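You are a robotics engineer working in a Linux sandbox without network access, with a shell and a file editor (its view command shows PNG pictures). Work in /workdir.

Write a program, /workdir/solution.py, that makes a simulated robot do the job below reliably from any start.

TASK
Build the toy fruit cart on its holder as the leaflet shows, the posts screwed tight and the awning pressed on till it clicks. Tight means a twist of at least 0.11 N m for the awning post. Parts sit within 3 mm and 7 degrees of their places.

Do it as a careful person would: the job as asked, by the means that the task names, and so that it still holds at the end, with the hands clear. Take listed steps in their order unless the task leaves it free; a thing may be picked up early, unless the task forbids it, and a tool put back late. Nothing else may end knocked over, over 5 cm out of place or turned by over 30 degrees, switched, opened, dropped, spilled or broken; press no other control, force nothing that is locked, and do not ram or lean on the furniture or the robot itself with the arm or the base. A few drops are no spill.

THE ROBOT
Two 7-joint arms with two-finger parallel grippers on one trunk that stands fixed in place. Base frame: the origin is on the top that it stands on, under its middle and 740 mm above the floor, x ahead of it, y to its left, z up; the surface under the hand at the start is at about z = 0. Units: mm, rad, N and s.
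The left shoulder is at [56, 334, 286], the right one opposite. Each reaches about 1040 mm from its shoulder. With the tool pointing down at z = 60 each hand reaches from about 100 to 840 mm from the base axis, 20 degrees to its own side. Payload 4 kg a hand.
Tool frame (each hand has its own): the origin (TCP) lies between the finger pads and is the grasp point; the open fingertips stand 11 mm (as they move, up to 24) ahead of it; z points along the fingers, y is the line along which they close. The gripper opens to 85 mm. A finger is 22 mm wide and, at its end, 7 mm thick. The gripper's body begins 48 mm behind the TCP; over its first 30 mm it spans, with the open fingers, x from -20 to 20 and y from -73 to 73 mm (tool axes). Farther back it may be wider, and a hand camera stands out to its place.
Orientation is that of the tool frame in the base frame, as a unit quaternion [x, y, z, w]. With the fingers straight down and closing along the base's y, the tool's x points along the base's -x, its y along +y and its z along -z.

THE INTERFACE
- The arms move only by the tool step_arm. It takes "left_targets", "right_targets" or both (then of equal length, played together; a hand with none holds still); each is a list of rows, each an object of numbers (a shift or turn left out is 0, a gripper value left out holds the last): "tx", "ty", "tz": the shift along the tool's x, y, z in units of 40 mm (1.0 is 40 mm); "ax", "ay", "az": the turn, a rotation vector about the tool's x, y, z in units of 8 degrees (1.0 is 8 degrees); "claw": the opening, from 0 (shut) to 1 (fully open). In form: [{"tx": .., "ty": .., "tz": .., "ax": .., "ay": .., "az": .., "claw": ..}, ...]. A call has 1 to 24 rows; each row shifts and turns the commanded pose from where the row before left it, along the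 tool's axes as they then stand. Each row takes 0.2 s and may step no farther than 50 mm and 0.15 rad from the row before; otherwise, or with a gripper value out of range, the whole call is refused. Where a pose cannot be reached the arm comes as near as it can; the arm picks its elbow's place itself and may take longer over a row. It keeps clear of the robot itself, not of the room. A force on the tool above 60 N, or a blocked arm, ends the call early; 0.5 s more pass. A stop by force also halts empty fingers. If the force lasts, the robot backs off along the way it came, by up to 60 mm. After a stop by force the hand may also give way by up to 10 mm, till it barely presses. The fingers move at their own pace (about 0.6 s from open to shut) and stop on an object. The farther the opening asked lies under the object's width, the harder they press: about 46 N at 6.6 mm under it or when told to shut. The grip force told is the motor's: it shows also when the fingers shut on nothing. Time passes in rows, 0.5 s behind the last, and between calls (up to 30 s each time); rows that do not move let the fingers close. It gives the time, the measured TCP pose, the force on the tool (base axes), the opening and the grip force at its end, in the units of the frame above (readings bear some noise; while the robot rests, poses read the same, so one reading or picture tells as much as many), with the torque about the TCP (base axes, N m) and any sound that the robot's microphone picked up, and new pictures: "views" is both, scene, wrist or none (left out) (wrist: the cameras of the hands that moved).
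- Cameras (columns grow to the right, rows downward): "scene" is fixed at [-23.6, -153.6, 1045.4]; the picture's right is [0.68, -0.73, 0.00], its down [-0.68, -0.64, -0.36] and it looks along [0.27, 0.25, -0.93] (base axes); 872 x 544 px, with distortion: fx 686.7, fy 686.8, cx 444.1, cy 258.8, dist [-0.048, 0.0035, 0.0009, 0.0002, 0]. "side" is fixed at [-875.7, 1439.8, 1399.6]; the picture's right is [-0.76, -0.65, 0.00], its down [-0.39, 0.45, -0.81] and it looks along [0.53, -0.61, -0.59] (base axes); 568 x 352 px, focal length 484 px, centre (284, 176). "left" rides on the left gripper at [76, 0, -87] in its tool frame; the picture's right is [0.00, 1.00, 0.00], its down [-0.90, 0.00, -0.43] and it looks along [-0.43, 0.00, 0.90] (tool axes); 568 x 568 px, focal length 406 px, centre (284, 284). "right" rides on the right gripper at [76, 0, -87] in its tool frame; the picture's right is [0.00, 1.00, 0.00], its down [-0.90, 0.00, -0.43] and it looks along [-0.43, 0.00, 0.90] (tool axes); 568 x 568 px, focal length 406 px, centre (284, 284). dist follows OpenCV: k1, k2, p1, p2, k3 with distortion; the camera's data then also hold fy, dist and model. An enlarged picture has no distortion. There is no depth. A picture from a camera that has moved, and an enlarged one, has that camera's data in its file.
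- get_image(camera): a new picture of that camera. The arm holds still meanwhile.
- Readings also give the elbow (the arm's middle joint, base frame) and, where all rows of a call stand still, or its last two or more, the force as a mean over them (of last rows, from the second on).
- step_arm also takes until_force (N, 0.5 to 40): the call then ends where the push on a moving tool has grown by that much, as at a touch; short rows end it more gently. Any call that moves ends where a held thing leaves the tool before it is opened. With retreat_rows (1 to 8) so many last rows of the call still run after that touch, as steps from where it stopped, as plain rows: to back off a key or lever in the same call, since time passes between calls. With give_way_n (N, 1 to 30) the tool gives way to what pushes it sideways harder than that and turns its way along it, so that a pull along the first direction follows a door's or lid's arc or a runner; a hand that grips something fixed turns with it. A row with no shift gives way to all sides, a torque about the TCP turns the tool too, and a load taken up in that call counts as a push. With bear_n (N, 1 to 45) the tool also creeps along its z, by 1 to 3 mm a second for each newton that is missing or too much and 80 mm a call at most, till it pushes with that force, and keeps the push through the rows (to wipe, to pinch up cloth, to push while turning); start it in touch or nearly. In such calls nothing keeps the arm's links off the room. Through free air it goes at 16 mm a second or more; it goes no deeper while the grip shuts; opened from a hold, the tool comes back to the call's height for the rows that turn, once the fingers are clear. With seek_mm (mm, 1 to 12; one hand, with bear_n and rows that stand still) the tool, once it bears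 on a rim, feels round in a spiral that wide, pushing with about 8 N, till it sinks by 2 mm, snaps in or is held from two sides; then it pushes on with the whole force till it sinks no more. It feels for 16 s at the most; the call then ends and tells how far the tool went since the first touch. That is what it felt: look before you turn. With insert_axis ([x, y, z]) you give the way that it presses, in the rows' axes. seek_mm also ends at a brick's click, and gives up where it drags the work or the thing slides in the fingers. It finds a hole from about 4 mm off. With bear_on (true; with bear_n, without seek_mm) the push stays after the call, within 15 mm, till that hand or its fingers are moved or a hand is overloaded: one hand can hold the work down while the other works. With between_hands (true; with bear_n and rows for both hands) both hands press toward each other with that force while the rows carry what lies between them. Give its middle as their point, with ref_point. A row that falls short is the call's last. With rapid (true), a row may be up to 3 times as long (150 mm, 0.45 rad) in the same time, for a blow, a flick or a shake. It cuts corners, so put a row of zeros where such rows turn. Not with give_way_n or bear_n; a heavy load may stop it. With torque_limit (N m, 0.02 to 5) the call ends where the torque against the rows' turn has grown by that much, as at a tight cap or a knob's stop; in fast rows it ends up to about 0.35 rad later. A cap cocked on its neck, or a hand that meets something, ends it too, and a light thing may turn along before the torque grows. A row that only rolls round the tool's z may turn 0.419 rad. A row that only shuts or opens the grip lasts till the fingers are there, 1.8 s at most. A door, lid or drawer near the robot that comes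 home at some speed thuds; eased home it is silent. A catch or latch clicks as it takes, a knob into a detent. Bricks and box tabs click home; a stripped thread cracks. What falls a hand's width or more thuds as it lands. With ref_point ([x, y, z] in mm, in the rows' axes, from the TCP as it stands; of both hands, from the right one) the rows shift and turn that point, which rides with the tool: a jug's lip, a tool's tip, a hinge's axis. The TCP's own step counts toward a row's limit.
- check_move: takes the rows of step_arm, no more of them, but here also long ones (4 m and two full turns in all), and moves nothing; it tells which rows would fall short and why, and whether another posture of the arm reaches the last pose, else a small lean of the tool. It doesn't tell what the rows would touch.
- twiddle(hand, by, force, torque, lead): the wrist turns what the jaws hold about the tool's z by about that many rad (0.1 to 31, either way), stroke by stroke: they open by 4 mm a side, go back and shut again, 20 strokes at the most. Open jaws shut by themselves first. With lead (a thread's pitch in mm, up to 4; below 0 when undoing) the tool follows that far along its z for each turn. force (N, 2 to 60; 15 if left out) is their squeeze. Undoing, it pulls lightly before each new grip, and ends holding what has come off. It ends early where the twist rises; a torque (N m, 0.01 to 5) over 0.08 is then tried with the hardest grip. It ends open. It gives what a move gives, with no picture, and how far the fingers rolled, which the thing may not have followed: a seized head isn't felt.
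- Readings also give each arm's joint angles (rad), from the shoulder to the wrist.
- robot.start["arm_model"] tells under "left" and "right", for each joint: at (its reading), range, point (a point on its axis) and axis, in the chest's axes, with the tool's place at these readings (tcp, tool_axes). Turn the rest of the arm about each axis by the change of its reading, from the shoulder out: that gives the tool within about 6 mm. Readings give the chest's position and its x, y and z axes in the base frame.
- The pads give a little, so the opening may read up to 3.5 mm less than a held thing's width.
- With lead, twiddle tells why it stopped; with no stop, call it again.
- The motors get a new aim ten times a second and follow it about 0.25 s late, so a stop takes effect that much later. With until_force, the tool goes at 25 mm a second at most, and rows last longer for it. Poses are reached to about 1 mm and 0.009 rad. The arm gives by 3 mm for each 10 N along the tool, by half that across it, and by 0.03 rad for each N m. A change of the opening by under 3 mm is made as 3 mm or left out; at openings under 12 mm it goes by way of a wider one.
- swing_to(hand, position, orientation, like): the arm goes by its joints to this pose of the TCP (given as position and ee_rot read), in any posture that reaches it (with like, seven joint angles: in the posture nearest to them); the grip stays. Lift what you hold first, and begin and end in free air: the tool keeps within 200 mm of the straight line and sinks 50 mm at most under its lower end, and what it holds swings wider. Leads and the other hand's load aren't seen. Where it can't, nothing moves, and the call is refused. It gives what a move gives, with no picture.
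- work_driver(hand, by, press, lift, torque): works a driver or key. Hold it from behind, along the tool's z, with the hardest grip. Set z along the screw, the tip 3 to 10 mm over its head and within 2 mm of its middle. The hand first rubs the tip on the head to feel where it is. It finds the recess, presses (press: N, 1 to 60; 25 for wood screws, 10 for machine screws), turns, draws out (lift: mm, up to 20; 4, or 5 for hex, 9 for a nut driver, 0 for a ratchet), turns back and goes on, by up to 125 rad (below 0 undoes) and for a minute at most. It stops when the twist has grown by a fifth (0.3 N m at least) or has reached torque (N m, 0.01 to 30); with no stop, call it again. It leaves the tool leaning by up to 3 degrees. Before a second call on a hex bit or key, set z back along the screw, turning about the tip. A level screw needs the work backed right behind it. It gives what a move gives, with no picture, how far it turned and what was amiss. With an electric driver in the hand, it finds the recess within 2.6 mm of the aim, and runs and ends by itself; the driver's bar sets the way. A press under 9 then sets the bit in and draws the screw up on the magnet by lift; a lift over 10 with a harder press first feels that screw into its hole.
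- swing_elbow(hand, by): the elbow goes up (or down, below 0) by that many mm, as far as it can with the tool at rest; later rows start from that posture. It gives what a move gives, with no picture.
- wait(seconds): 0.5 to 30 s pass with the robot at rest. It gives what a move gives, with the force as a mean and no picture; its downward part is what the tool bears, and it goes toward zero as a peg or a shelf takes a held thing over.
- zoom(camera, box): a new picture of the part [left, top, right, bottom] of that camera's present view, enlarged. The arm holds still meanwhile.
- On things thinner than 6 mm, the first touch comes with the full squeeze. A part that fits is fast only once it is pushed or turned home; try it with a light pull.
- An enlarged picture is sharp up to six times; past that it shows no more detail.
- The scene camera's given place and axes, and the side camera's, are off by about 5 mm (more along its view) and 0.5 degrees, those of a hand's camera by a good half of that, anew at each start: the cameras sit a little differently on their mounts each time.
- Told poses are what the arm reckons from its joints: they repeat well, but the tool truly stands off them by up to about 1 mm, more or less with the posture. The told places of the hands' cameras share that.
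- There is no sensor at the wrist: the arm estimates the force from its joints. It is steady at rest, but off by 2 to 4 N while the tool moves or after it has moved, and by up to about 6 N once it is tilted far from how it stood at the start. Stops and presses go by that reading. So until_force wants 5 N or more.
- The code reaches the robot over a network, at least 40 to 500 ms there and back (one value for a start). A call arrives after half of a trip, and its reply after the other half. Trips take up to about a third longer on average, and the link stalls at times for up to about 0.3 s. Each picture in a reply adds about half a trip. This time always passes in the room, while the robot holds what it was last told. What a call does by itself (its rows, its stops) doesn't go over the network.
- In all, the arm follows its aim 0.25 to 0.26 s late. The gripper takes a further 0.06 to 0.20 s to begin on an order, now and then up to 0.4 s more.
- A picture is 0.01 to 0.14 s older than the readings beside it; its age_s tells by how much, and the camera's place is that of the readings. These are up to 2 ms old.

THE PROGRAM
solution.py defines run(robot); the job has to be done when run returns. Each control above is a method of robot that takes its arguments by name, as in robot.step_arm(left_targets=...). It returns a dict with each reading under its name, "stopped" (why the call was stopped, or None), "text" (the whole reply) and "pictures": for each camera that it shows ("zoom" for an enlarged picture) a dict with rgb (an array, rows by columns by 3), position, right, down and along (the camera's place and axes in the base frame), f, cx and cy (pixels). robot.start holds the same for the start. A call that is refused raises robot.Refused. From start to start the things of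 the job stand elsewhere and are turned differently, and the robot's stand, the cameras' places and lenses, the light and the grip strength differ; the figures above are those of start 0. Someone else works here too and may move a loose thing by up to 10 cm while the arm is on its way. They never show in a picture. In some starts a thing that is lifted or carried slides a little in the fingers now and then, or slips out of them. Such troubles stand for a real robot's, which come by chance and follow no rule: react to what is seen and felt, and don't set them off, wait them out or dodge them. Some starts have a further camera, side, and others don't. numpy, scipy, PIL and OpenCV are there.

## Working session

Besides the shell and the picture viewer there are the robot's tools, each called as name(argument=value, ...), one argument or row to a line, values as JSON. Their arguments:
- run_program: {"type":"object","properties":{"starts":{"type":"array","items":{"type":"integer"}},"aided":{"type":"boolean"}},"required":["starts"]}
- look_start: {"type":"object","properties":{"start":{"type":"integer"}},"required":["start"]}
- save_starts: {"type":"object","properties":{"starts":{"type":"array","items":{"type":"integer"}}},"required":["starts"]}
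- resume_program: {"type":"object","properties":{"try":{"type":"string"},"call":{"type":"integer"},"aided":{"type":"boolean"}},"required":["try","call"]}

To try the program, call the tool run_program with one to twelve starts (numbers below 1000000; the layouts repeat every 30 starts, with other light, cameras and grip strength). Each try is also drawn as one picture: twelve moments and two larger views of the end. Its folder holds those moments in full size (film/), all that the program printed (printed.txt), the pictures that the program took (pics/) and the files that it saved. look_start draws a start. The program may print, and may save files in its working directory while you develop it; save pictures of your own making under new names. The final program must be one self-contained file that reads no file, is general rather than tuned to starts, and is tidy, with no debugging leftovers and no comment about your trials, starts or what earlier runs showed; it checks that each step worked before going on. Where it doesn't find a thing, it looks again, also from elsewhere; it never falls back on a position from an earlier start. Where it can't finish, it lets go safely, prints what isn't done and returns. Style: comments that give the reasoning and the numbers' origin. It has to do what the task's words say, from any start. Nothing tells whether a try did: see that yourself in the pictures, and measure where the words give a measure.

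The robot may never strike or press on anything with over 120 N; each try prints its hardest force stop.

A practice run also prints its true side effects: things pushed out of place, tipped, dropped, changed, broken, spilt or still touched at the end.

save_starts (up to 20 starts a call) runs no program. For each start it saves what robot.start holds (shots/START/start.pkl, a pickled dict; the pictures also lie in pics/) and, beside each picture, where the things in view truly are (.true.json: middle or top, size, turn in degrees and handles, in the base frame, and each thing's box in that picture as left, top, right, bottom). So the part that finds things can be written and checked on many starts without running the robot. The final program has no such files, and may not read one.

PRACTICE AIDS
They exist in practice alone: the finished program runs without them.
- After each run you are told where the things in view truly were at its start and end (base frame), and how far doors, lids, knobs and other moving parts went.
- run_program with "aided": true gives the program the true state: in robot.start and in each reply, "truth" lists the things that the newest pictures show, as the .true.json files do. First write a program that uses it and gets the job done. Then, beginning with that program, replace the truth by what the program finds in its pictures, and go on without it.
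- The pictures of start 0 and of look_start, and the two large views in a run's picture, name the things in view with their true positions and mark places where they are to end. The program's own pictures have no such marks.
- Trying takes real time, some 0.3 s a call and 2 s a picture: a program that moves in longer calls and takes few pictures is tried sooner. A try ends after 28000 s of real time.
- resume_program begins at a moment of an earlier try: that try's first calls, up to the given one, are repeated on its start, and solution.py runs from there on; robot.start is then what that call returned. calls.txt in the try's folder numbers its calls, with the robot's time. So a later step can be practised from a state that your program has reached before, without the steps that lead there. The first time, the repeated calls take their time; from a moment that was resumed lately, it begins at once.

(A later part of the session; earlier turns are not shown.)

```bash
cd /workdir && cat src/d_arm.py src/e_world.py
```

```text
# ---------------------------------------------------------------- an arm

class Trouble(Exception):
    """A step went otherwise than planned. It may be tried again."""


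def camera_of(picture):
    camera = shift(*picture["position"])
    camera[:3, :3] = Rotation.from_matrix(np.c_[picture["right"], picture["down"], picture["along"]]).as_matrix()
    return camera


class Arm:
    """One arm with its hand and camera. It is always used elbow up, in the upright plane through its base."""

    def __init__(self, robot, name):
        self.robot, self.name, self.side = robot, name, 1 if name == "left" else -1
        model = robot.start["arm_model"][name]
        joints = np.array(model["point"])
        self.shoulder = np.r_[joints[0, :2], joints[1, 2]] + robot.start["chest position"]
        self.upper, self.fore = norm(joints[3] - joints[1]), norm(joints[5] - joints[3])
        self.hand = norm(model["tcp"] - joints[5])
        self.limits = np.array(model["range"])
        self.correction = np.eye(4)     # from the camera's told place to its true one
        self.calibrated = False
        self.table_colour = None
        self.held, self.grip = None, None   # the thing in the fingers, and its pose in the tool frame
        self.read(robot.start)

    def read(self, reply):
        self.pose = shift(*reply[self.name + "_position"])
        self.pose[:3, :3] = Rotation.from_quat(reply[self.name + "_ee_rot"]).as_matrix()
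        self.opening = float(reply[self.name + "_gripper_width"])
        self.force = np.array(reply[self.name + "_contact_force"])
        if self.held:
            self.held.pose = self.pose @ self.grip
        return reply

    def parts(self, pose, opening=None):
        """(shape, pose) of all that moves with the tool."""
        fingers = finger_shape(round(float(np.clip(self.opening if opening is None else opening, 0, 85))))
        return [(fingers, pose), (HAND_BODY, pose)] + ([(self.held.shape, pose @ self.grip)] if self.held else [])

    # -- reach

    def posture(self, pose):
        """The joint angles (rad) for a tool pose, or None where one is too near its limit."""
        wrist = pose[:3, 3] - self.hand * pose[:3, 2] - self.shoulder
        bearing = math.atan2(wrist[1], wrist[0])
        cosine = (wrist @ wrist - self.upper ** 2 - self.fore ** 2) / (2 * self.upper * self.fore)
        if not -1 < cosine < math.cos(0.36):        # an arm that is all but straight is clumsy
            return None
        elbow = math.acos(cosine)
        shoulder = (math.atan2(norm(wrist[:2]), wrist[2])
                    - math.atan2(self.fore * math.sin(elbow), self.upper + self.fore * cosine))
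        forearm = turn(z=math.degrees(bearing)) @ turn(y=math.degrees(shoulder + elbow))
        swivel, bend, roll = Rotation.from_matrix(forearm[:3, :3].T @ pose[:3, :3]).as_euler("ZYZ")
        angles = np.array([-self.side * bearing, shoulder, 0, elbow, self.side * swivel, bend,
                           self.side * roll % (2 * math.pi) - math.pi])
        margin = np.array([0.1, 0.1, 0, 0.06, 0.1, 0.08, 0.14])
        inside = np.all((angles > self.limits[:, 0] + margin) & (angles < self.limits[:, 1] - margin))
        return angles if inside and bend > 0.2 and abs(swivel) < 1.5 else None

    def reaches(self, *poses):
        return all(self.posture(pose) is not None for pose in poses)

    def polar(self, pose):
        """The wrist's bearing, radius and height from the shoulder, and the tool's lean (2) and roll.

        Straight lines in these keep the wrist off the base and the last joint off its stop."""
        wrist = pose[:3, 3] - self.hand * pose[:3, 2] - self.shoulder
        bearing = math.degrees(math.atan2(wrist[1], wrist[0]))
        local = turn(z=-bearing) @ pose
        lean = unit(np.cross((0, 0, -1), local[:3, 2])) * angle_between((0, 0, -1), local[:3, 2])
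        roll = heading(turn(*-lean) @ local @ inv(DOWN)) % 360
        return np.array([bearing, norm(wrist[:2]), wrist[2], lean[0], lean[1], roll])

    def from_polar(self, polar):
        bearing, radius, height, lean_x, lean_y, roll = polar
        return (shift(*self.shoulder) @ turn(z=bearing) @ shift(radius, 0, height) @ turn(lean_x, lean_y)
                @ turn(z=roll) @ DOWN @ shift(z=self.hand))

    def raised(self, pose, z):
        """The pose with its TCP at this height, drawn in where the arm is too short for that."""
        polar = self.polar(lifted(pose, z - pose[2, 3]))
        polar[1] = min(polar[1], math.sqrt(max((self.upper + self.fore - 17) ** 2 - polar[2] ** 2, 1)))
        return self.from_polar(polar)

    def arc(self, start, goal):
        """Poses from start to goal, round the arm's base, each a row's length from the last."""
        a, b = self.polar(start), self.polar(goal)
        coarse = [self.from_polar(a + (b - a) * share) for share in np.linspace(0, 1, 9)]
        mm, degrees = 8 * np.max([distance(p, q) for p, q in zip(coarse, coarse[1:])], 0)
        count = math.ceil(max(mm / 36, degrees / 7.5, 1e-3))
        return [self.from_polar(a + (b - a) * (k + 1) / count) for k in range(count)]

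    # -- moves

    def play(self, poses, opening=None, look=False, **options):
        """Moves through the poses, a row each. The rows start from where the tool is measured to be."""
        rows = [dict(zip(("tx", "ty", "tz", "ax", "ay", "az"),
                         (untwist(inv(a) @ b) / (40, 40, 40, 8, 8, 8)).tolist()))
                for a, b in zip([self.pose] + poses, poses)]
        if opening is not None:
            rows[0]["claw"] = float(np.clip(opening / 85, 0, 1))
        if look:
            rows += [{"tx": 0.0}]       # lets the arm come to rest, as the picture is older than the readings
        while True:
            some, rows = rows[:24], rows[24:]
            reply = self.read(self.robot.step_arm(**{self.name + "_targets": some}, **options,
                                                  views="wrist" if look and not rows else "none"))
            if reply["stopped"] or not rows:
                return reply

    def line(self, goal, step=20.0, **options):
        """Moves straight to the goal, in rows of at most `step` mm."""
        mm, degrees = distance(self.pose, goal)
        count, way = math.ceil(max(mm / step, degrees / 4, 1e-3)), untwist(inv(self.pose) @ goal)
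        return self.play([self.pose @ twist(way * (k + 1) / count) for k in range(count)], **options)

    def settle(self, goal, within=0.3):
        """The joints stick, so that short steps fall short: asks again for what is missing."""
        for _ in range(4):
            mm, degrees = distance(self.pose, goal)
            if mm < 2 * within and norm((goal - self.pose)[:2, 3]) < within and degrees < within:
                break
            self.line(goal)

    def open_to(self, opening):
        return self.play([self.pose], opening)

    def swing(self, goal):
        """Goes by the joints, which also brings the elbow back into the arm's plane."""
        self.read(self.robot.swing_to(hand=self.name, position=goal[:3, 3].tolist(), like=self.posture(goal).tolist(),
                                      orientation=Rotation.from_matrix(goal[:3, :3]).as_quat().tolist()))

    def view(self, reply=None):
        """The hand's picture from this reply, or else a new one."""
        if not reply or self.name not in (reply.get("pictures") or {}):
            reply = self.robot.get_image(camera=self.name)
        picture = reply["pictures"][self.name]
        return View(picture, camera_of(picture) @ self.correction, self.parts(self.pose)[:1])
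DEBUG = False
# ---------------------------------------------------------------- what is where

# The things to find, in the order of the search: how many there are, and after how many degrees each looks the same.
# Large and plain things come first, as they hide or mimic the others.
INVENTORY = {"leaflet": (1, 360), "awning": (1, 180), "chassis": (1, 180), "wheels": (2, 180), "post": (2, 15),
             "handle": (1, 360), "purple": (1, 180), "orange": (1, 180), "green": (1, 180), "deck": (1, 180),
             "holder": (1, 180), "sign": (1, 180), "carton": (1, 180), "wheel rest": (1, 180), "sign rest": (1, 180)}
SCENERY = ("leaflet", "carton", "sign rest", "wheel rest")

# Turns about the upright after which a thing looks nearly the same, but would not fit.
NEAR_TWINS = {"holder": 180, "chassis": 180, "purple": 90, "orange": 90, "green": 90}


class Thing:
    def __init__(self, name, pose):
        self.name, self.shape, self.pose = name, SHAPES[name], pose
        self.on_cart = name == "holder"

    @property
    def middle(self):
        return carry(self.pose, self.shape.middle)

    @property
    def top(self):
        return carry(self.pose, self.shape.corners)[:, 2].max()

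    def put(self, pose):
        """Round things look the same when rolled; their frames are kept unrolled."""
        if self.name == "wheels":
            pose = pose @ turn(y=math.degrees(math.atan2(pose[2, 0], pose[2, 2])))
        self.pose = pose


class World:
    def __init__(self, arms):
        self.things, self.walls = [], []
        self.low, self.high = np.array([-100.0, -750.0]), np.array([800.0, 750.0])      # the table's corners
        self.columns = {arm: shift(*arm.shoulder[:2]) for arm in arms}

    def named(self, name):
        return [thing for thing in self.things if thing.name == name]

    def seen(self, *without):
        """(shape, pose) of what may show in a picture."""
        return ([(thing.shape, thing.pose) for thing in self.things if thing not in without]
                + [(MAST, np.eye(4))] + [(COLUMN, pose) for pose in self.columns.values()])

    def obstacles(self, arm, *without):
        parked = [(PARKED_ARM, pose) for other, pose in self.columns.items() if other is not arm]
        return self.seen(arm.held, *without) + parked + self.walls

    def on_table(self, points, margin=0.0):
        return np.all((points[..., :2] > self.low + margin) & (points[..., :2] < self.high - margin), axis=-1)

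    def find_table(self, views):
        """The table is the largest patch of its brown. Walls may stand right at its far edge and its ends."""
        cell = 10
        xs, ys = np.arange(-300, 1100, cell), np.arange(-1000, 1000, cell)
        points = np.stack(np.meshgrid(xs, ys, [0.0], indexing="ij"), -1)[:, :, 0]
        brown = np.max([view.sample(view.grid_shares @ colours_of("wood") * view.free(()), view.project(points) / 3)
                        for view in views], 0)
        brown = cv2.morphologyEx((brown > 0.6).astype(np.uint8), cv2.MORPH_OPEN, np.ones((3, 3)))
        _, labels = cv2.connectedComponents(brown)
        top = labels == np.bincount(labels[brown > 0]).argmax()
        xs, ys = xs[top.sum(1) > 0.2 * top.sum(1).max()], ys[top.sum(0) > 0.2 * top.sum(0).max()]
        self.low, self.high = np.array([xs[0], ys[0]], float), np.array([xs[-1], ys[-1]], float)
        (x0, y0), (x1, y1), up = self.low, self.high, (0, 1200)
        self.walls = [(Shape(Solid(points), spacing=400), np.eye(4))
                      for points in (block((x1, x1 + 300), (y0, y1), up), block((x0, x1), (y0 - 300, y0), up),
                                     block((x0, x1), (y1, y1 + 300), up))]

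    def look_for(self, name, views, count=1, without=(), near=None, within=np.inf):
        """Poses at which the views show such a thing, the best first. What is known already is left out."""
        shape, others = SHAPES[name], self.seen(*without)
        frees = [view.free(others) for view in views]

        def allowed(points):
            return self.on_table(points) & (near is None or norm(points[..., :2] - near[:2], axis=-1) < within + shape.radius)

        found = []
        search = Search(shape, lifted(resting(shape, np.eye(4)), 4 * (name == "sign")), views, frees)
        for pose, ratings in search.best(allowed, count + 3, np.arange(0, INVENTORY[name][1], 15), max(5, shape.radius / 9)):
            if shape.radius > 130:      # too large for one picture
                some = [view for view, rating in zip(views, ratings) if rating > 0.3 * ratings.max()]
                pose = measure(shape, pose, some, others, (50, 50, 0.5, 0.3, 0.3, 15), (50, 35, 25, 15)).pose
            view = views[np.argmax(ratings / [view.mm_per_pixel(pose[:3, 3]) for view in views])]
            fit = measure(shape, pose, [view], others, (15, 15, 0.5, 0.3, 0.3, 15), (10, 5, 2))
            found.append((np.sort(ratings)[-2:].mean() + fit.share, fit.pose))
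            DEBUG and print("   ", name, fit.pose[:3, 3].round(), round(heading(fit.pose)), ratings.round(2), round(fit.share, 2))
        poses = []
        for worth, pose in sorted(found, key=lambda entry: -entry[0]):
            if worth > 0.8 and all(norm((pose - other)[:2, 3]) > 20 for other in poses):
                poses.append(pose)
        return poses[:count]

    def take_stock(self, views):
        """Looks for all that is not known yet. Returns the names of the kit's parts that are still missing."""
        for name, (count, _) in INVENTORY.items():
            missing = count - len(self.named(name))
            for pose in self.look_for(name, views, missing) if missing else ():
                self.things.append(Thing(name, pose))
        return [name for name, (count, _) in INVENTORY.items() if name not in SCENERY and len(self.named(name)) < count]
```

```bash
cd /workdir && cat src/f_plan.py src/g_job.py
```

```text
# ---------------------------------------------------------------- the leaflet's steps

class Step(NamedTuple):
    name: str
    place: np.ndarray   # in the cart's frame, which is that of the chassis
    entry: float        # how far above its place the part first meets the cart
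    guides: tuple       # the parts that it goes into, and is aimed by
    aside: float        # how far to the side the part has to be held for these to show


ON_HOLDER = shift(z=15)
STEPS = [Step("chassis", np.eye(4), 9.5, ("holder",), 65),
         Step("wheels", shift(-50, 0, 13.8), 10, ("chassis",), 0),
         Step("wheels", shift(50, 0, 13.8), 10, ("chassis",), 0),
         Step("handle", shift(-80, 0, 4), 36.5, ("chassis",), 35),
         Step("deck", shift(z=20), 20.5, ("chassis",), 70),
         Step("post", shift(-80, 0, 24.5), 16, ("chassis", "deck"), 35),
         Step("post", shift(80, 0, 24.5), 16, ("chassis", "deck"), 35),
         Step("purple", shift(-44, 0, 24.5), 5.5, ("deck",), 55),
         Step("orange", shift(0, 0, 24.5), 5.5, ("deck",), 55),
         Step("green", shift(44, 0, 24.5), 5.5, ("deck",), 55),
         Step("awning", shift(z=109.5), 10, ("post",), 85),
         Step("sign", shift(z=130.5), 14, ("awning",), 30)]

# Turns about the upright that leave a part as it is.
SYMMETRY = {"chassis": (0,), "handle": (0,), "post": range(0, 360, 30)}


@lru_cache(maxsize=None)
def guide_shape(names):
    """These parts of the cart as one shape in the cart's frame."""
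    members = [(SHAPES[step.name], step.place) for step in STEPS if step.name in names]
    return joined(members or [(SHAPES["holder"], inv(ON_HOLDER))])


# ---------------------------------------------------------------- ways to hold the parts

class Grip(NamedTuple):
    point: tuple        # midway between the fingertips, in the part's frame
    yaw: float          # at 0 the fingers close along the part's y
    width: float
    cost: float = 0.0


def punnet_grips():
    """The fingertips stay above the wheels that flank the deck. The other two sides serve only to move it."""
    return [Grip((0, 0, 13.5), 0, 44), Grip((0, 0, 10), 90, 40, 10)]


GRIPS = {"chassis": [Grip((x, 0, 7), 0, 58, abs(x)) for x in (0, -12, 12, -30, 30)],
         "wheels": [Grip((0, 0, -6.5), 90, 12)] + [Grip((0, s * 35.7, 9), 0, 10.6, 15) for s in BOTH],
         "handle": [Grip((-35, 0, 3.5), 0, 11)],
         "deck": [Grip((x, 0, 1.2), 0, 58, abs(x)) for x in (0, -10, 10)],
         "post": [Grip((0, 0, 72), yaw, 16) for yaw in range(0, 180, 30)],
         "purple": punnet_grips(), "orange": punnet_grips(), "green": punnet_grips(),
         "awning": [Grip((0, 0, 24), 0, 19.8)],
         "sign": [Grip((0, 0, 24), 0, 5)]}

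UPRIGHT_ONLY = ("post", "awning", "sign")       # these are turned or pressed along the tool's own axis
RELEASE = 4.0                                   # mm that the fingers open to let go: the cart leaves little room


class Hold(NamedTuple):
    """One way to take a thing."""
    arm: Arm
    tool: np.ndarray    # in the thing's frame
    width: float
    lean: float
    opening: float


def holding(grip, flip, lean):
    """The tool's pose in the part's frame. A leaning pad (22 wide) is raised so that its corner goes no lower."""
    return (lifted(shift(*grip.point), 11 * abs(math.sin(math.radians(lean)))) @ turn(z=grip.yaw + flip) @ DOWN
            @ turn(y=lean) @ shift(z=-tip_reach(grip.width)))


def look_height(thing, pose, hold):
    """How far above the grasp the fingertips are 25 mm over the thing."""
    tips = carry(pose @ hold.tool, (0, 0, tip_reach(hold.width)))[2]
    return carry(pose, thing.shape.corners)[:, 2].max() + 25 - tips


class Planner:
    """Chooses holds and paths that keep the hand clear of all that the world knows of."""

    def __init__(self, world, arms):
        self.world, self.arms = world, arms

    def room(self, arm, tool, opening, obstacles, heights):
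        """The hand's least clearance at these heights above the tool's pose."""
        least = 12.0
        for height in heights:
            pose = lifted(tool, height)
            if not arm.reaches(pose):
                return -np.inf
            if carry(pose, HAND_BODY.corners)[:, 2].min() < 10:
                return -np.inf
            least = clearance([(finger_shape(round(opening)), pose), (HAND_BODY, pose)], obstacles, least)
            if least < 0:
                break
        return least

    def holds(self, thing, pose, busy):
        """All holds in reach with their costs, the cheapest first: upright, and by the arm that is out already."""
        options = []
        for arm, grip, flip, lean in product(self.arms, GRIPS[thing.name], (0, 180), (0, 8, -8, 16, -16, 24, -24, 32, -32)):
            tool = holding(grip, flip, lean)
            angles = arm.posture(pose @ tool)
            if angles is not None:
                stretch = 40 * max(0.0, 1.0 - angles[3])
                cost = grip.cost + 1.2 * abs(lean) + stretch + 8 * (arm is not busy)
                options += [(cost + extra, Hold(arm, tool, grip.width, lean, max(grip.width + spare, 14)))
                            for spare, extra in ((14, 0), (8, 8))]
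        return sorted(options, key=lambda option: option[0])

    def room_to_take(self, thing, pose, hold):
        top = look_height(thing, pose, hold)
        obstacles = self.world.obstacles(hold.arm, thing)
        own = self.room(hold.arm, pose @ hold.tool, hold.opening, [(thing.shape, pose)], (0,))
        return self.room(hold.arm, pose @ hold.tool, hold.opening, obstacles, (0, top / 2, top)) if own > 0 else own

    def goal_for(self, thing, hold, step, cart, tool=None):
        """The turn of the part on its place with which this hold can fit it, or None."""
        if hold.lean and thing.name in UPRIGHT_ONLY:
            return None
        tool, best = hold.tool if tool is None else tool, (np.inf, None)
        obstacles = self.world.obstacles(hold.arm, thing)
        for yaw in SYMMETRY.get(thing.name, (0, 180)):
            pose = cart @ step.place @ turn(z=yaw) @ tool
            # The camera looks towards the tool's -x: the middle of the cart should lie that way.
            cost = (inv(pose) @ cart)[0, 3] + 0.05 * abs(hold.arm.polar(pose)[5] - 180)
            if cost < best[0] and self.room(hold.arm, pose, hold.width + RELEASE, obstacles, (0, step.entry, step.entry + 45)) > -0.5:
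                best = cost, turn(z=yaw)
        return best[1]

    def best_hold(self, thing, pose, busy, suits):
        """The cheapest hold with room for the fingers for which suits(hold) is true, with its cost."""
        best = np.inf, None
        for cost, hold in self.holds(thing, pose, busy):
            if cost >= best[0]:
                break
            room = self.room_to_take(thing, pose, hold)
            cost += 5 * max(0.0, 7 - room)
            if room > 1 and cost < best[0] and suits(hold):
                best = cost, hold
        return best

    def route(self, arm, goal, opening):
        """The lowest way to the goal that goes up, round the arm's base and down with room to spare."""
        obstacles = self.world.obstacles(arm)

        def room(pose):
            return clearance(arm.parts(pose, opening), obstacles, 20)

        def lowest(pose):
            return min(carry(at, shape.corners)[:, 2].min() for shape, at in arm.parts(pose, opening))

        # A load goes low, where a slip does least harm. An empty hand goes over the height of a post.
        floor = 0 if distance(arm.pose, goal)[0] < 100 else 60 if arm.held else 130
        least = max(pose[2, 3] + max(0, floor - lowest(pose)) for pose in (arm.pose, goal))
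        ends = room(arm.pose) - 2, room(goal) - 2
        for margin, z in product((15, 6), np.arange(least, max(least + 1, 440), 20)):
            corners = [arm.pose, arm.raised(arm.pose, z), arm.raised(goal, z), goal]
            legs = [arm.arc(a, b) for a, b in zip(corners, corners[1:])]
            needs = min(margin, ends[0]), margin, min(margin, ends[1])
            if (arm.reaches(*legs[1]) and room(corners[1]) > margin
                    and all(room(pose) > need for leg, need in zip(legs, needs) for pose in leg)):
                # The arm lags behind its aim; a row at rest keeps it from cutting the corner.
                return [pose for leg, a, b in zip(legs, corners, corners[1:]) if max(distance(a, b)) > 0.5
                        for pose in leg + [b]] or [goal]
        raise Trouble("no clear way for the hand")
# ---------------------------------------------------------------- the job

ON_TABLE = (10, 10, 0.4, 0.3, 0.3, 10)      # how far off a thing that stands on the table may be
IN_HAND = (4, 0.5, 4, 0.7, 5, 0.7)          # the pads fix a part along their closing line, but it can slide between them
ON_CART = (3, 3, 1.5, 1.5, 1.5, 3)


def over(x, y, z, yaw):
    return shift(x, y, z) @ turn(z=yaw) @ DOWN


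class Job:
    def __init__(self, robot):
        self.robot = robot
        self.arms = [Arm(robot, "left"), Arm(robot, "right")]
        self.world = World(self.arms)
        self.planner = Planner(self.world, self.arms)
        self.arm = None         # the arm at work; the other one is parked
        self.cart = None        # the cart's frame, as the hand at work last saw it

    # -- getting about

    @staticmethod
    def ready_pose(arm):
        """High over the arm's half of the table; the leaflet is 265 mm tall."""
        return over(320, arm.side * 190, 380, arm.side * 90)

    def park(self):
        """Folds the arm up over its own base, out of the other's way."""
        arm, self.arm = self.arm, None
        arm.swing(arm.from_polar((-arm.side * 12, 170, 660, 0, -60, 180)))

    def use(self, arm):
        if arm is not self.arm:
            if self.arm:
                self.travel(self.ready_pose(self.arm))
                self.park()
            arm.swing(self.ready_pose(arm))
            self.arm = arm
        if self.cart is not None and not arm.calibrated:
            self.calibrate()

    def checked(self, reply):
        """Raises Trouble if the load is gone or the move was cut short."""
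        arm = self.arm
        if arm.held and arm.opening < arm.held_width - 3.5:
            name, arm.held = arm.held.name, None
            raise Trouble(f"the {name} slipped out of the fingers")
        if reply["stopped"]:
            raise Trouble(f"a move was stopped: {reply['stopped']}")
        return reply

    def travel(self, goal, opening=None, look=False):
        arm = self.arm
        widest = arm.opening if opening is None else max(opening, arm.opening)
        reply = self.checked(arm.play(self.planner.route(arm, goal, widest), opening, look))
        if distance(arm.pose, goal)[0] > 8:
            raise Trouble("the arm fell short of its goal")
        return arm.view(reply) if look else None

    # -- finding things

    def survey(self):
        """Each hand looks ahead, outward, back and inward from above; the scene camera looks once both are parked."""
        views = []
        for arm in sorted(self.arms, key=lambda arm: abs(arm.pose[1, 3])):
            arm.line(lifted(arm.pose, 390 - arm.pose[2, 3]), 35, opening=85)
            self.arm = arm
            arm.swing(self.ready_pose(arm))
            for x, y, yaw in ((290, 200, 0), (330, 200, 90), (330, 170, 180), (380, 270, 270)):
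                views.append(self.travel(over(x, arm.side * y, 380, arm.side * yaw), look=True))
            self.travel(over(320, arm.side * 190, 380, arm.side * 180))
            self.park()
        picture = self.robot.get_image(camera="scene")["pictures"]["scene"]
        views.append(View(picture, camera_of(picture)))
        self.world.find_table(views)
        missing = self.world.take_stock(views)
        if missing:
            raise Trouble("not found: " + ", ".join(missing))
        self.cart = self.world.named("holder")[0].pose @ ON_HOLDER

    def calibrate(self):
        """Looks at the holder from three sides, for the camera's true seat and the holder's handle end."""
        arm, holder = self.arm, self.world.named("holder")[0]
        views = []
        for yaw in (90, 180, 270):
            pose = over(*holder.pose[:2, 3], 190, arm.side * yaw) @ shift(10)
            views.append(self.travel(pose, 85, look=True))
        others = self.world.seen(holder)
        arm.correction, holder.pose = calibrate(holder.shape, lifted(holder.pose, -holder.pose[2, 3]), views, others)
        arm.calibrated = True
        if not any(thing.on_cart for thing in self.world.things if thing is not holder):
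            holder.pose = self.fit_twins(holder, holder.pose, views, ON_TABLE, (1.5, 1)).pose
            self.cart = holder.pose @ ON_HOLDER

    def fit_twins(self, thing, pose, views, sigma, reaches, axes=None):
        """Measures a thing, and also its near twin if it has one; returns the better fit."""
        others = self.world.seen(thing)
        fit = measure(thing.shape, pose, views, others, sigma, reaches, axes)
        if thing.name in NEAR_TWINS:
            twin = measure(thing.shape, fit.pose @ turn(z=NEAR_TWINS[thing.name]), views, others, sigma, (2, 1, 1), axes)
            return max(fit, twin, key=lambda fit: fit.score)
        return fit

    def sight(self, thing, view):
        """Measures a loose thing where it was last known. Tells whether it is there."""
        sigma = (10, 10, 2, 2, 2, 10) if thing.name == "wheels" else ON_TABLE
        fit = self.fit_twins(thing, thing.pose, [view], sigma, (10, 6, 3, 1.5, 1))
        if fit.share > 0.5:
            thing.put(fit.pose)
        return fit.share > 0.5

    def find_again(self, thing, view=None):
        """Looks for a thing that is not where it was: in the last picture, then from higher up."""
        arm, last = self.arm, thing.middle
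        poses = self.world.look_for(thing.name, [view], without=[thing], near=last, within=150) if view else []
        for z, yaw in ((280, 180), (330, 90), (330, 270)):
            if poses:
                break
            pose = self.viewpoint(last, z, yaw)
            if pose is not None:
                poses = self.world.look_for(thing.name, [self.travel(pose, 85, look=True)], without=[thing])
        if not poses:
            raise Trouble(f"the {thing.name} cannot be found")
        thing.put(poses[0])

    def viewpoint(self, spot, z, roll):
        """A pose in reach and clear of things from which the camera looks at about this spot."""
        arm = self.arm
        for inward in (0, 0.15, 0.3, 0.5):
            x, y = spot[:2] + inward * (self.ready_pose(arm)[:2, 3] - spot[:2])
            polar = arm.polar(over(x, y, z, 0))
            polar[1], polar[5] = np.clip(polar[1], 250, 600), roll
            pose = arm.from_polar(polar)
            if self.planner.room(arm, pose, 85, self.world.obstacles(arm), (0,)) > 11:
                return pose
        return None

    def see_load(self, view):
        """Measures how the part sits in the fingers."""
        arm, thing = self.arm, self.arm.held
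        fit = measure(thing.shape, thing.pose, [view], self.world.seen(thing), IN_HAND, (6, 3, 1.5, 1), arm.pose)
        if fit.share < 0.4:
            raise Trouble(f"the {thing.name} does not sit in the fingers as it should")
        arm.grip, thing.pose = inv(arm.pose) @ fit.pose, fit.pose

    def see_cart(self, view, guides):
        """Measures the cart by these of its parts. All that is on it moves along."""
        members = [thing for thing in self.world.things if thing.on_cart and thing.name in guides]
        sigma = (4, 4, 0.7, 0.4, 0.8, 2)
        fit = measure(guide_shape(guides), self.cart, [view], self.world.seen(*members), sigma, (5, 2.5, 1.2, 1))
        if fit.share < 0.45:
            raise Trouble(f"the cart's {guides[0]} does not show as it should")
        for thing in self.world.things:
            if thing.on_cart:
                thing.pose = fit.pose @ inv(self.cart) @ thing.pose
        self.cart = fit.pose

    # -- taking and putting down

    def take(self, thing, hold):
        """Looks, grasps and lifts. Returns False if the look calls for a new plan."""
        self.use(hold.arm)
        arm, planned = hold.arm, thing.pose
        pose = lifted(planned @ hold.tool, look_height(thing, planned, hold))
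        if thing.name == "sign":
            pose = pose @ shift(y=35)
        view = self.travel(pose, hold.opening, look=True)
        if not self.sight(thing, view):
            self.find_again(thing, view)
            return False
        if thing.name == "post":
            thing.pose = thing.pose @ turn(z=heading(inv(thing.pose) @ planned))
        mm, degrees = distance(planned, thing.pose)
        if mm > 15 or degrees > 12 or self.planner.room_to_take(thing, thing.pose, hold) < 1:
            return False
        tool, top = thing.pose @ hold.tool, look_height(thing, thing.pose, hold)
        self.checked(arm.line(lifted(tool, top - 17)))
        arm.settle(lifted(tool, top - 20), 0.7)
        reply = arm.line(tool, 4, until_force=10)
        if arm.pose[2, 3] > tool[2, 3] + 2:
            arm.line(lifted(arm.pose, top))
            raise Trouble(f"the fingers met something on their way to the {thing.name}")
        arm.open_to(0)
        if not -3 < arm.opening - hold.width < 1.5:
            width = arm.opening
            arm.open_to(max(hold.opening, width + 6))
            arm.line(lifted(arm.pose, top))
            raise Trouble(f"the fingers closed to {width:.1f} mm on the {thing.name}")
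        # The pads have centred it between them and squared it up.
        arm.held, arm.held_width, arm.grip = thing, arm.opening, inv(arm.pose) @ thing.pose
        arm.grip[1, 3] = inv(hold.tool)[1, 3]
        self.checked(arm.line(lifted(arm.pose, 30), 6))
        return True

    def let_go(self, spare, rise):
        arm = self.arm
        arm.held = None
        arm.open_to(max(arm.held_width + spare, 13))
        arm.line(lifted(arm.pose, 8), 4)
        return arm.view(arm.line(lifted(arm.pose, rise - 8), 15, look=True))

    def cart_zone(self):
        """The room that the finished cart takes up, down to the table."""
        return [(Shape(Solid(block((-75, 75), 41, (-15, 60))), Solid(block((-158, 122), 29, (-15, 60)))), self.cart)]

    def free_spots(self, thing, pose):
        """Upright poses of a thing on free table, the nearest first."""
        obstacles = self.world.seen(thing) + self.world.walls + self.cart_zone()
        spots = np.array(list(product(np.arange(120, 520, 30), np.arange(-420, 421, 30), [0])))
        rest = resting(thing.shape, np.eye(4))
        for spot in sorted(spots, key=lambda spot: norm(spot[:2] - pose[:2, 3]) + 0.5 * norm(spot[:2] - self.cart[:2, 3])):
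            for yaw in (0, 45, -45, 90, -90):
                place = shift(*spot) @ turn(z=heading(pose) + yaw) @ rest
                if self.world.on_table(spot, 100) and clearance([(thing.shape, place)], obstacles) > 25:
                    yield place

    def spot_for(self, thing, hold, step):
        """A free spot on which this hold can set the thing down, and from which it can then be fitted."""
        obstacles = self.world.obstacles(hold.arm, thing)
        for _, place in zip(range(60), self.free_spots(thing, thing.pose)):
            if self.planner.room(hold.arm, place @ hold.tool, hold.opening, obstacles, (0, 30, 70)) > 8:
                if step is None or self.direct_hold(thing, place, step, hold.arm)[0] < 30:
                    return place
        return None

    def direct_hold(self, thing, pose, step, busy):
        return self.planner.best_hold(thing, pose, busy,
                                      lambda hold: self.planner.goal_for(thing, hold, step, self.cart) is not None)

    def set_down(self, place):
        arm, thing = self.arm, self.arm.held
        self.see_load(self.travel(lifted(place, 25) @ inv(arm.grip), look=True))
        self.checked(arm.line(lifted(place, 6) @ inv(arm.grip)))
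        arm.line(lifted(place, -3) @ inv(arm.grip), 1.5, until_force=6)
        thing.put(lifted(thing.pose, place[2, 3] - thing.pose[2, 3]))
        rise = thing.top - arm.pose[2, 3] + 50
        self.sight(thing, self.let_go(10, rise))

    def move_aside(self, thing, step=None):
        """Moves a thing to a free spot: out of the cart's way, or to where it can be held for its step."""
        _, hold = self.planner.best_hold(thing, thing.pose, self.arm, lambda hold: True)
        place = hold and self.spot_for(thing, hold, step)
        if place is None:
            raise Trouble(f"there is no way to take the {thing.name}")
        if self.take(thing, hold):
            self.set_down(place)

    # -- fitting

    def aim(self, step, hold):
        """Brings the part to just over its place, by one picture of both it and the cart. Returns its goal."""
        arm, thing = self.arm, self.arm.held
        spin = self.planner.goal_for(thing, hold, step, self.cart)
        if spin is None:
            raise Trouble(f"the {thing.name} cannot be fitted as it is held")
        above = lifted(self.cart @ step.place @ spin, step.entry + 25) @ inv(arm.grip)
        obstacles = self.world.obstacles(arm)
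        sides = [lifted(above @ shift(y=s * step.aside), rise) for rise in (0, 25, 50) for s in BOTH]
        beside = max(sides, key=lambda pose: arm.reaches(pose) * clearance(arm.parts(pose), obstacles, 10))
        view = self.travel(beside, look=True)
        self.see_load(view)
        self.see_cart(view, step.guides)
        goal = self.cart @ step.place @ spin
        self.checked(arm.line(lifted(goal, step.entry + 25) @ inv(arm.grip), 12))
        self.see_load(arm.view(self.checked(arm.line(lifted(goal, step.entry + 8) @ inv(arm.grip), 6, look=True))))
        arm.line(lifted(goal, step.entry + 4) @ inv(arm.grip))
        arm.settle(lifted(goal, step.entry + 3) @ inv(arm.grip))
        return goal

    def height_over(self, goal):
        return self.arm.held.pose[2, 3] - goal[2, 3]

    def lower(self, goal, force=6):
        """Lowers the part till it bears on something. Returns how far it then is above its goal."""
        self.arm.line(lifted(goal, -2.5) @ inv(self.arm.grip), 2, until_force=force)
        return self.height_over(goal)

    def insert(self, step, goal):
        arm = self.arm
        if self.lower(goal) > 1.5 and self.lower(goal, 9) > 1.5:
            raise Trouble(f"the {step.name} does not go in")

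    def screw(self, step, goal):
        raise NotImplementedError

    def fit(self, step):
        for _ in range(6):
            loose = [thing for thing in self.world.named(step.name) if not thing.on_cart]
            (cost, hold), thing = min([(self.direct_hold(thing, thing.pose, step, self.arm), thing) for thing in loose],
                                      key=lambda option: option[0][0])
            if hold is None:
                self.move_aside(thing, step)
            elif self.take(thing, hold):
                goal = self.aim(step, hold)
                {"post": self.screw}.get(step.name, self.insert)(step, goal)
                view = self.let_go(RELEASE, thing.top - self.arm.pose[2, 3] + 55)
                fit = measure(thing.shape, goal, [view], self.world.seen(thing), ON_CART, (4, 2, 1))
                thing.put(fit.pose)
                thing.on_cart = True
                print(step.name, untwist(inv(goal) @ thing.pose).round(1), round(fit.share, 2))
                return
        raise Trouble(f"the {step.name} could not be taken")

    def clear_holder(self):
        for thing in self.world.things:
            for _ in range(4):
                if thing.name in GRIPS and clearance([(thing.shape, thing.pose)], self.cart_zone()) < 4:
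                    self.move_aside(thing)

    def build(self):
        self.survey()
        self.use(self.arms[0])
        self.clear_holder()
        for step in STEPS:
            self.fit(step)


def run(robot):
    Job(robot).build()
```

run_program(
  starts=[0,2,4,27],
)

```text
start 0: the program ran to its end; ended at 59 s after 17 calls; force stops 0; side effects: none; picture: runs/011_start0/film.png
truly, at the start (base frame, mm): cart chassis middle [228.0, 403.0, 21.0], turned -174.0 degrees; wheel set middle [283.0, 280.0, 25.0], turned 54.0 degrees; wheel set middle [43.0, 156.0, 25.0], turned 93.0 degrees; pull handle middle [187.0, 94.0, 8.0], turned 107.0 degrees; cart deck middle [432.0, 80.0, 5.0], turned -96.0 degrees; purple fruit punnet middle [331.0, -336.0, 15.0], turned -38.0 degrees; orange fruit punnet middle [181.0, -25.0, 15.0], turned -55.0 degrees; green fruit punnet middle [92.0, -95.0, 15.0], turned -32.0 degrees; fruit sign middle [422.0, 265.0, 25.0], turned -101.0 degrees; awning post middle [508.0, -259.0, 55.0], turned -105.0 degrees; awning post middle [438.0, -332.0, 55.0], turned -93.0 degrees; striped awning middle [506.0, -148.0, 18.0], turned -10.0 degrees; sign rest middle [422.0, 265.0, 7.0], turned -101.0 degrees; leaflet middle [616.0, 213.0, 133.0], turned -91.0 degrees; wheel rest middle [425.0, 380.0, 15.0], turned -90.0 degrees
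truly, at the end (base frame, mm): cart chassis middle [228.0, 403.0, 21.0], turned -174.0 degrees; wheel set middle [283.0, 280.0, 25.0], turned 54.0 degrees; wheel set middle [43.0, 156.0, 25.0], turned 93.0 degrees; pull handle middle [187.0, 94.0, 8.0], turned 107.0 degrees; cart deck middle [432.0, 80.0, 5.0], turned -96.0 degrees; purple fruit punnet middle [331.0, -336.0, 15.0], turned -38.0 degrees; orange fruit punnet middle [181.0, -25.0, 15.0], turned -55.0 degrees; green fruit punnet middle [92.0, -95.0, 15.0], turned -32.0 degrees; fruit sign middle [422.0, 265.0, 25.0], turned -101.0 degrees; awning post middle [508.0, -259.0, 55.0], turned -105.0 degrees; awning post middle [438.0, -332.0, 55.0], turned -93.0 degrees; striped awning middle [506.0, -148.0, 18.0], turned -10.0 degrees

start 2: the program ran to its end; ended at 62 s after 17 calls; force stops 0; side effects: none; picture: runs/011_start2/film.png
truly, at the start (base frame, mm): cart chassis middle [207.0, 241.0, 21.0], turned 76.0 degrees; wheel set middle [335.0, 215.0, 25.0], turned -50.0 degrees; wheel set middle [320.0, 361.0, 25.0], turned -65.0 degrees; pull handle middle [251.0, -96.0, 8.0], turned -160.0 degrees; cart deck middle [441.0, 9.0, 5.0], turned -82.0 degrees; purple fruit punnet middle [539.0, -305.0, 15.0], turned -78.0 degrees; orange fruit punnet middle [171.0, -1.0, 15.0], turned 112.0 degrees; green fruit punnet middle [381.0, -412.0, 15.0], turned -176.0 degrees; fruit sign middle [453.0, 189.0, 25.0], turned -100.0 degrees; awning post middle [307.0, -300.0, 55.0], turned -94.0 degrees; awning post middle [374.0, -287.0, 55.0], turned -62.0 degrees; striped awning middle [566.0, -177.0, 18.0], turned -15.0 degrees; leaflet middle [615.0, 126.0, 133.0],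 turned -89.0 degrees; sign rest middle [453.0, 189.0, 7.0], turned -100.0 degrees; wheel rest middle [425.0, 330.0, 15.0], turned -90.0 degrees
truly, at the end (base frame, mm): cart chassis middle [207.0, 241.0, 21.0], turned 76.0 degrees; wheel set middle [335.0, 215.0, 25.0], turned -50.0 degrees; wheel set middle [320.0, 361.0, 25.0], turned -65.0 degrees; pull handle middle [251.0, -96.0, 8.0], turned -160.0 degrees; cart deck middle [441.0, 9.0, 5.0], turned -82.0 degrees; purple fruit punnet middle [539.0, -305.0, 15.0], turned -78.0 degrees; orange fruit punnet middle [171.0, -1.0, 15.0], turned 112.0 degrees; green fruit punnet middle [381.0, -412.0, 15.0], turned -176.0 degrees; fruit sign middle [453.0, 189.0, 25.0], turned -100.0 degrees; awning post middle [307.0, -300.0, 55.0], turned -94.0 degrees; awning post middle [374.0, -287.0, 55.0], turned -62.0 degrees; striped awning middle [566.0, -177.0, 18.0], turned -15.0 degrees

start 4: the program ran to its end; ended at 57 s after 17 calls; force stops 0; side effects: none; picture: runs/011_start4/film.png
truly, at the start (base frame, mm): cart chassis middle [237.0, 315.0, 21.0], turned 109.0 degrees; wheel set middle [421.0, 339.0, 26.0], turned -86.0 degrees; wheel set middle [363.0, 141.0, 27.0], turned -15.0 degrees; pull handle middle [251.0, 166.0, 8.0], turned -160.0 degrees; cart deck middle [456.0, 25.0, 5.0], turned -87.0 degrees; purple fruit punnet middle [525.0, -414.0, 15.0], turned -91.0 degrees; orange fruit punnet middle [219.0, -236.0, 15.0], turned -9.0 degrees; green fruit punnet middle [270.0, -67.0, 15.0], turned -79.0 degrees; fruit sign middle [450.0, 177.0, 25.0], turned -87.0 degrees; awning post middle [453.0, -288.0, 55.0], turned -112.0 degrees; awning post middle [362.0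, -335.0, 55.0], turned -101.0 degrees; striped awning middle [594.0, -220.0, 18.0], turned -22.0 degrees; leaflet middle [614.0, 170.0, 133.0], turned -91.0 degrees; sign rest middle [450.0, 177.0, 7.0], turned -87.0 degrees; wheel rest middle [424.0, 303.0, 15.0], turned -86.0 degrees
truly, at the end (base frame, mm): cart chassis middle [237.0, 315.0, 21.0], turned 109.0 degrees; wheel set middle [421.0, 339.0, 26.0], turned -86.0 degrees; wheel set middle [363.0, 141.0, 27.0], turned -15.0 degrees; pull handle middle [251.0, 166.0, 8.0], turned -160.0 degrees; cart deck middle [456.0, 25.0, 5.0], turned -87.0 degrees; purple fruit punnet middle [525.0, -414.0, 15.0], turned -91.0 degrees; orange fruit punnet middle [219.0, -236.0, 15.0], turned -9.0 degrees; green fruit punnet middle [270.0, -67.0, 15.0], turned -79.0 degrees; fruit sign middle [450.0, 177.0, 25.0], turned -87.0 degrees; awning post middle [453.0, -288.0, 55.0], turned -112.0 degrees; awning post middle [362.0, -335.0, 55.0], turned -101.0 degrees; striped awning middle [594.0, -220.0, 18.0], turned -22.0 degrees

start 27: the program ran to its end; ended at 59 s after 17 calls; force stops 0; side effects: none; picture: runs/011_start27/film.png
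truly, at the start (base frame, mm): cart chassis middle [172.0, 404.0, 21.0], turned 104.0 degrees; wheel set middle [159.0, 210.0, 25.0], turned 29.0 degrees; wheel set middle [305.0, 410.0, 26.0], turned -96.0 degrees; pull handle middle [116.0, 28.0, 8.0], turned 113.0 degrees; cart deck middle [374.0, 89.0, 5.0], turned -90.0 degrees; purple fruit punnet middle [178.0, -314.0, 15.0], turned 91.0 degrees; orange fruit punnet middle [356.0, -304.0, 15.0], turned 12.0 degrees; green fruit punnet middle [54.0, -203.0, 15.0], turned -13.0 degrees; fruit sign middle [317.0, 302.0, 25.0], turned -74.0 degrees; awning post middle [229.0, -197.0, 55.0], turned -100.0 degrees; awning post middle [324.0, -150.0, 55.0], turned -101.0 degrees; striped awning middle [498.0, -163.0, 18.0], turned 39.0 degrees; leaflet middle [519.0, 270.0, 133.0], turned -90.0 degrees; sign rest middle [317.0, 302.0, 7.0], turned -74.0 degrees; wheel rest middle [308.0, 446.0, 15.0], turned -96.0 degrees
truly, at the end (base frame, mm): cart chassis middle [172.0, 404.0, 21.0], turned 104.0 degrees; wheel set middle [159.0, 210.0, 25.0], turned 29.0 degrees; wheel set middle [305.0, 410.0, 26.0], turned -96.0 degrees; pull handle middle [116.0, 28.0, 8.0], turned 113.0 degrees; cart deck middle [374.0, 89.0, 5.0], turned -90.0 degrees; purple fruit punnet middle [178.0, -314.0, 15.0], turned 91.0 degrees; orange fruit punnet middle [356.0, -304.0, 15.0], turned 12.0 degrees; green fruit punnet middle [54.0, -203.0, 15.0], turned -13.0 degrees; fruit sign middle [317.0, 302.0, 25.0], turned -74.0 degrees; awning post middle [229.0, -197.0, 55.0], turned -100.0 degrees; awning post middle [324.0, -150.0, 55.0], turned -101.0 degrees; striped awning middle [498.0, -163.0, 18.0], turned 39.0 degrees
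```

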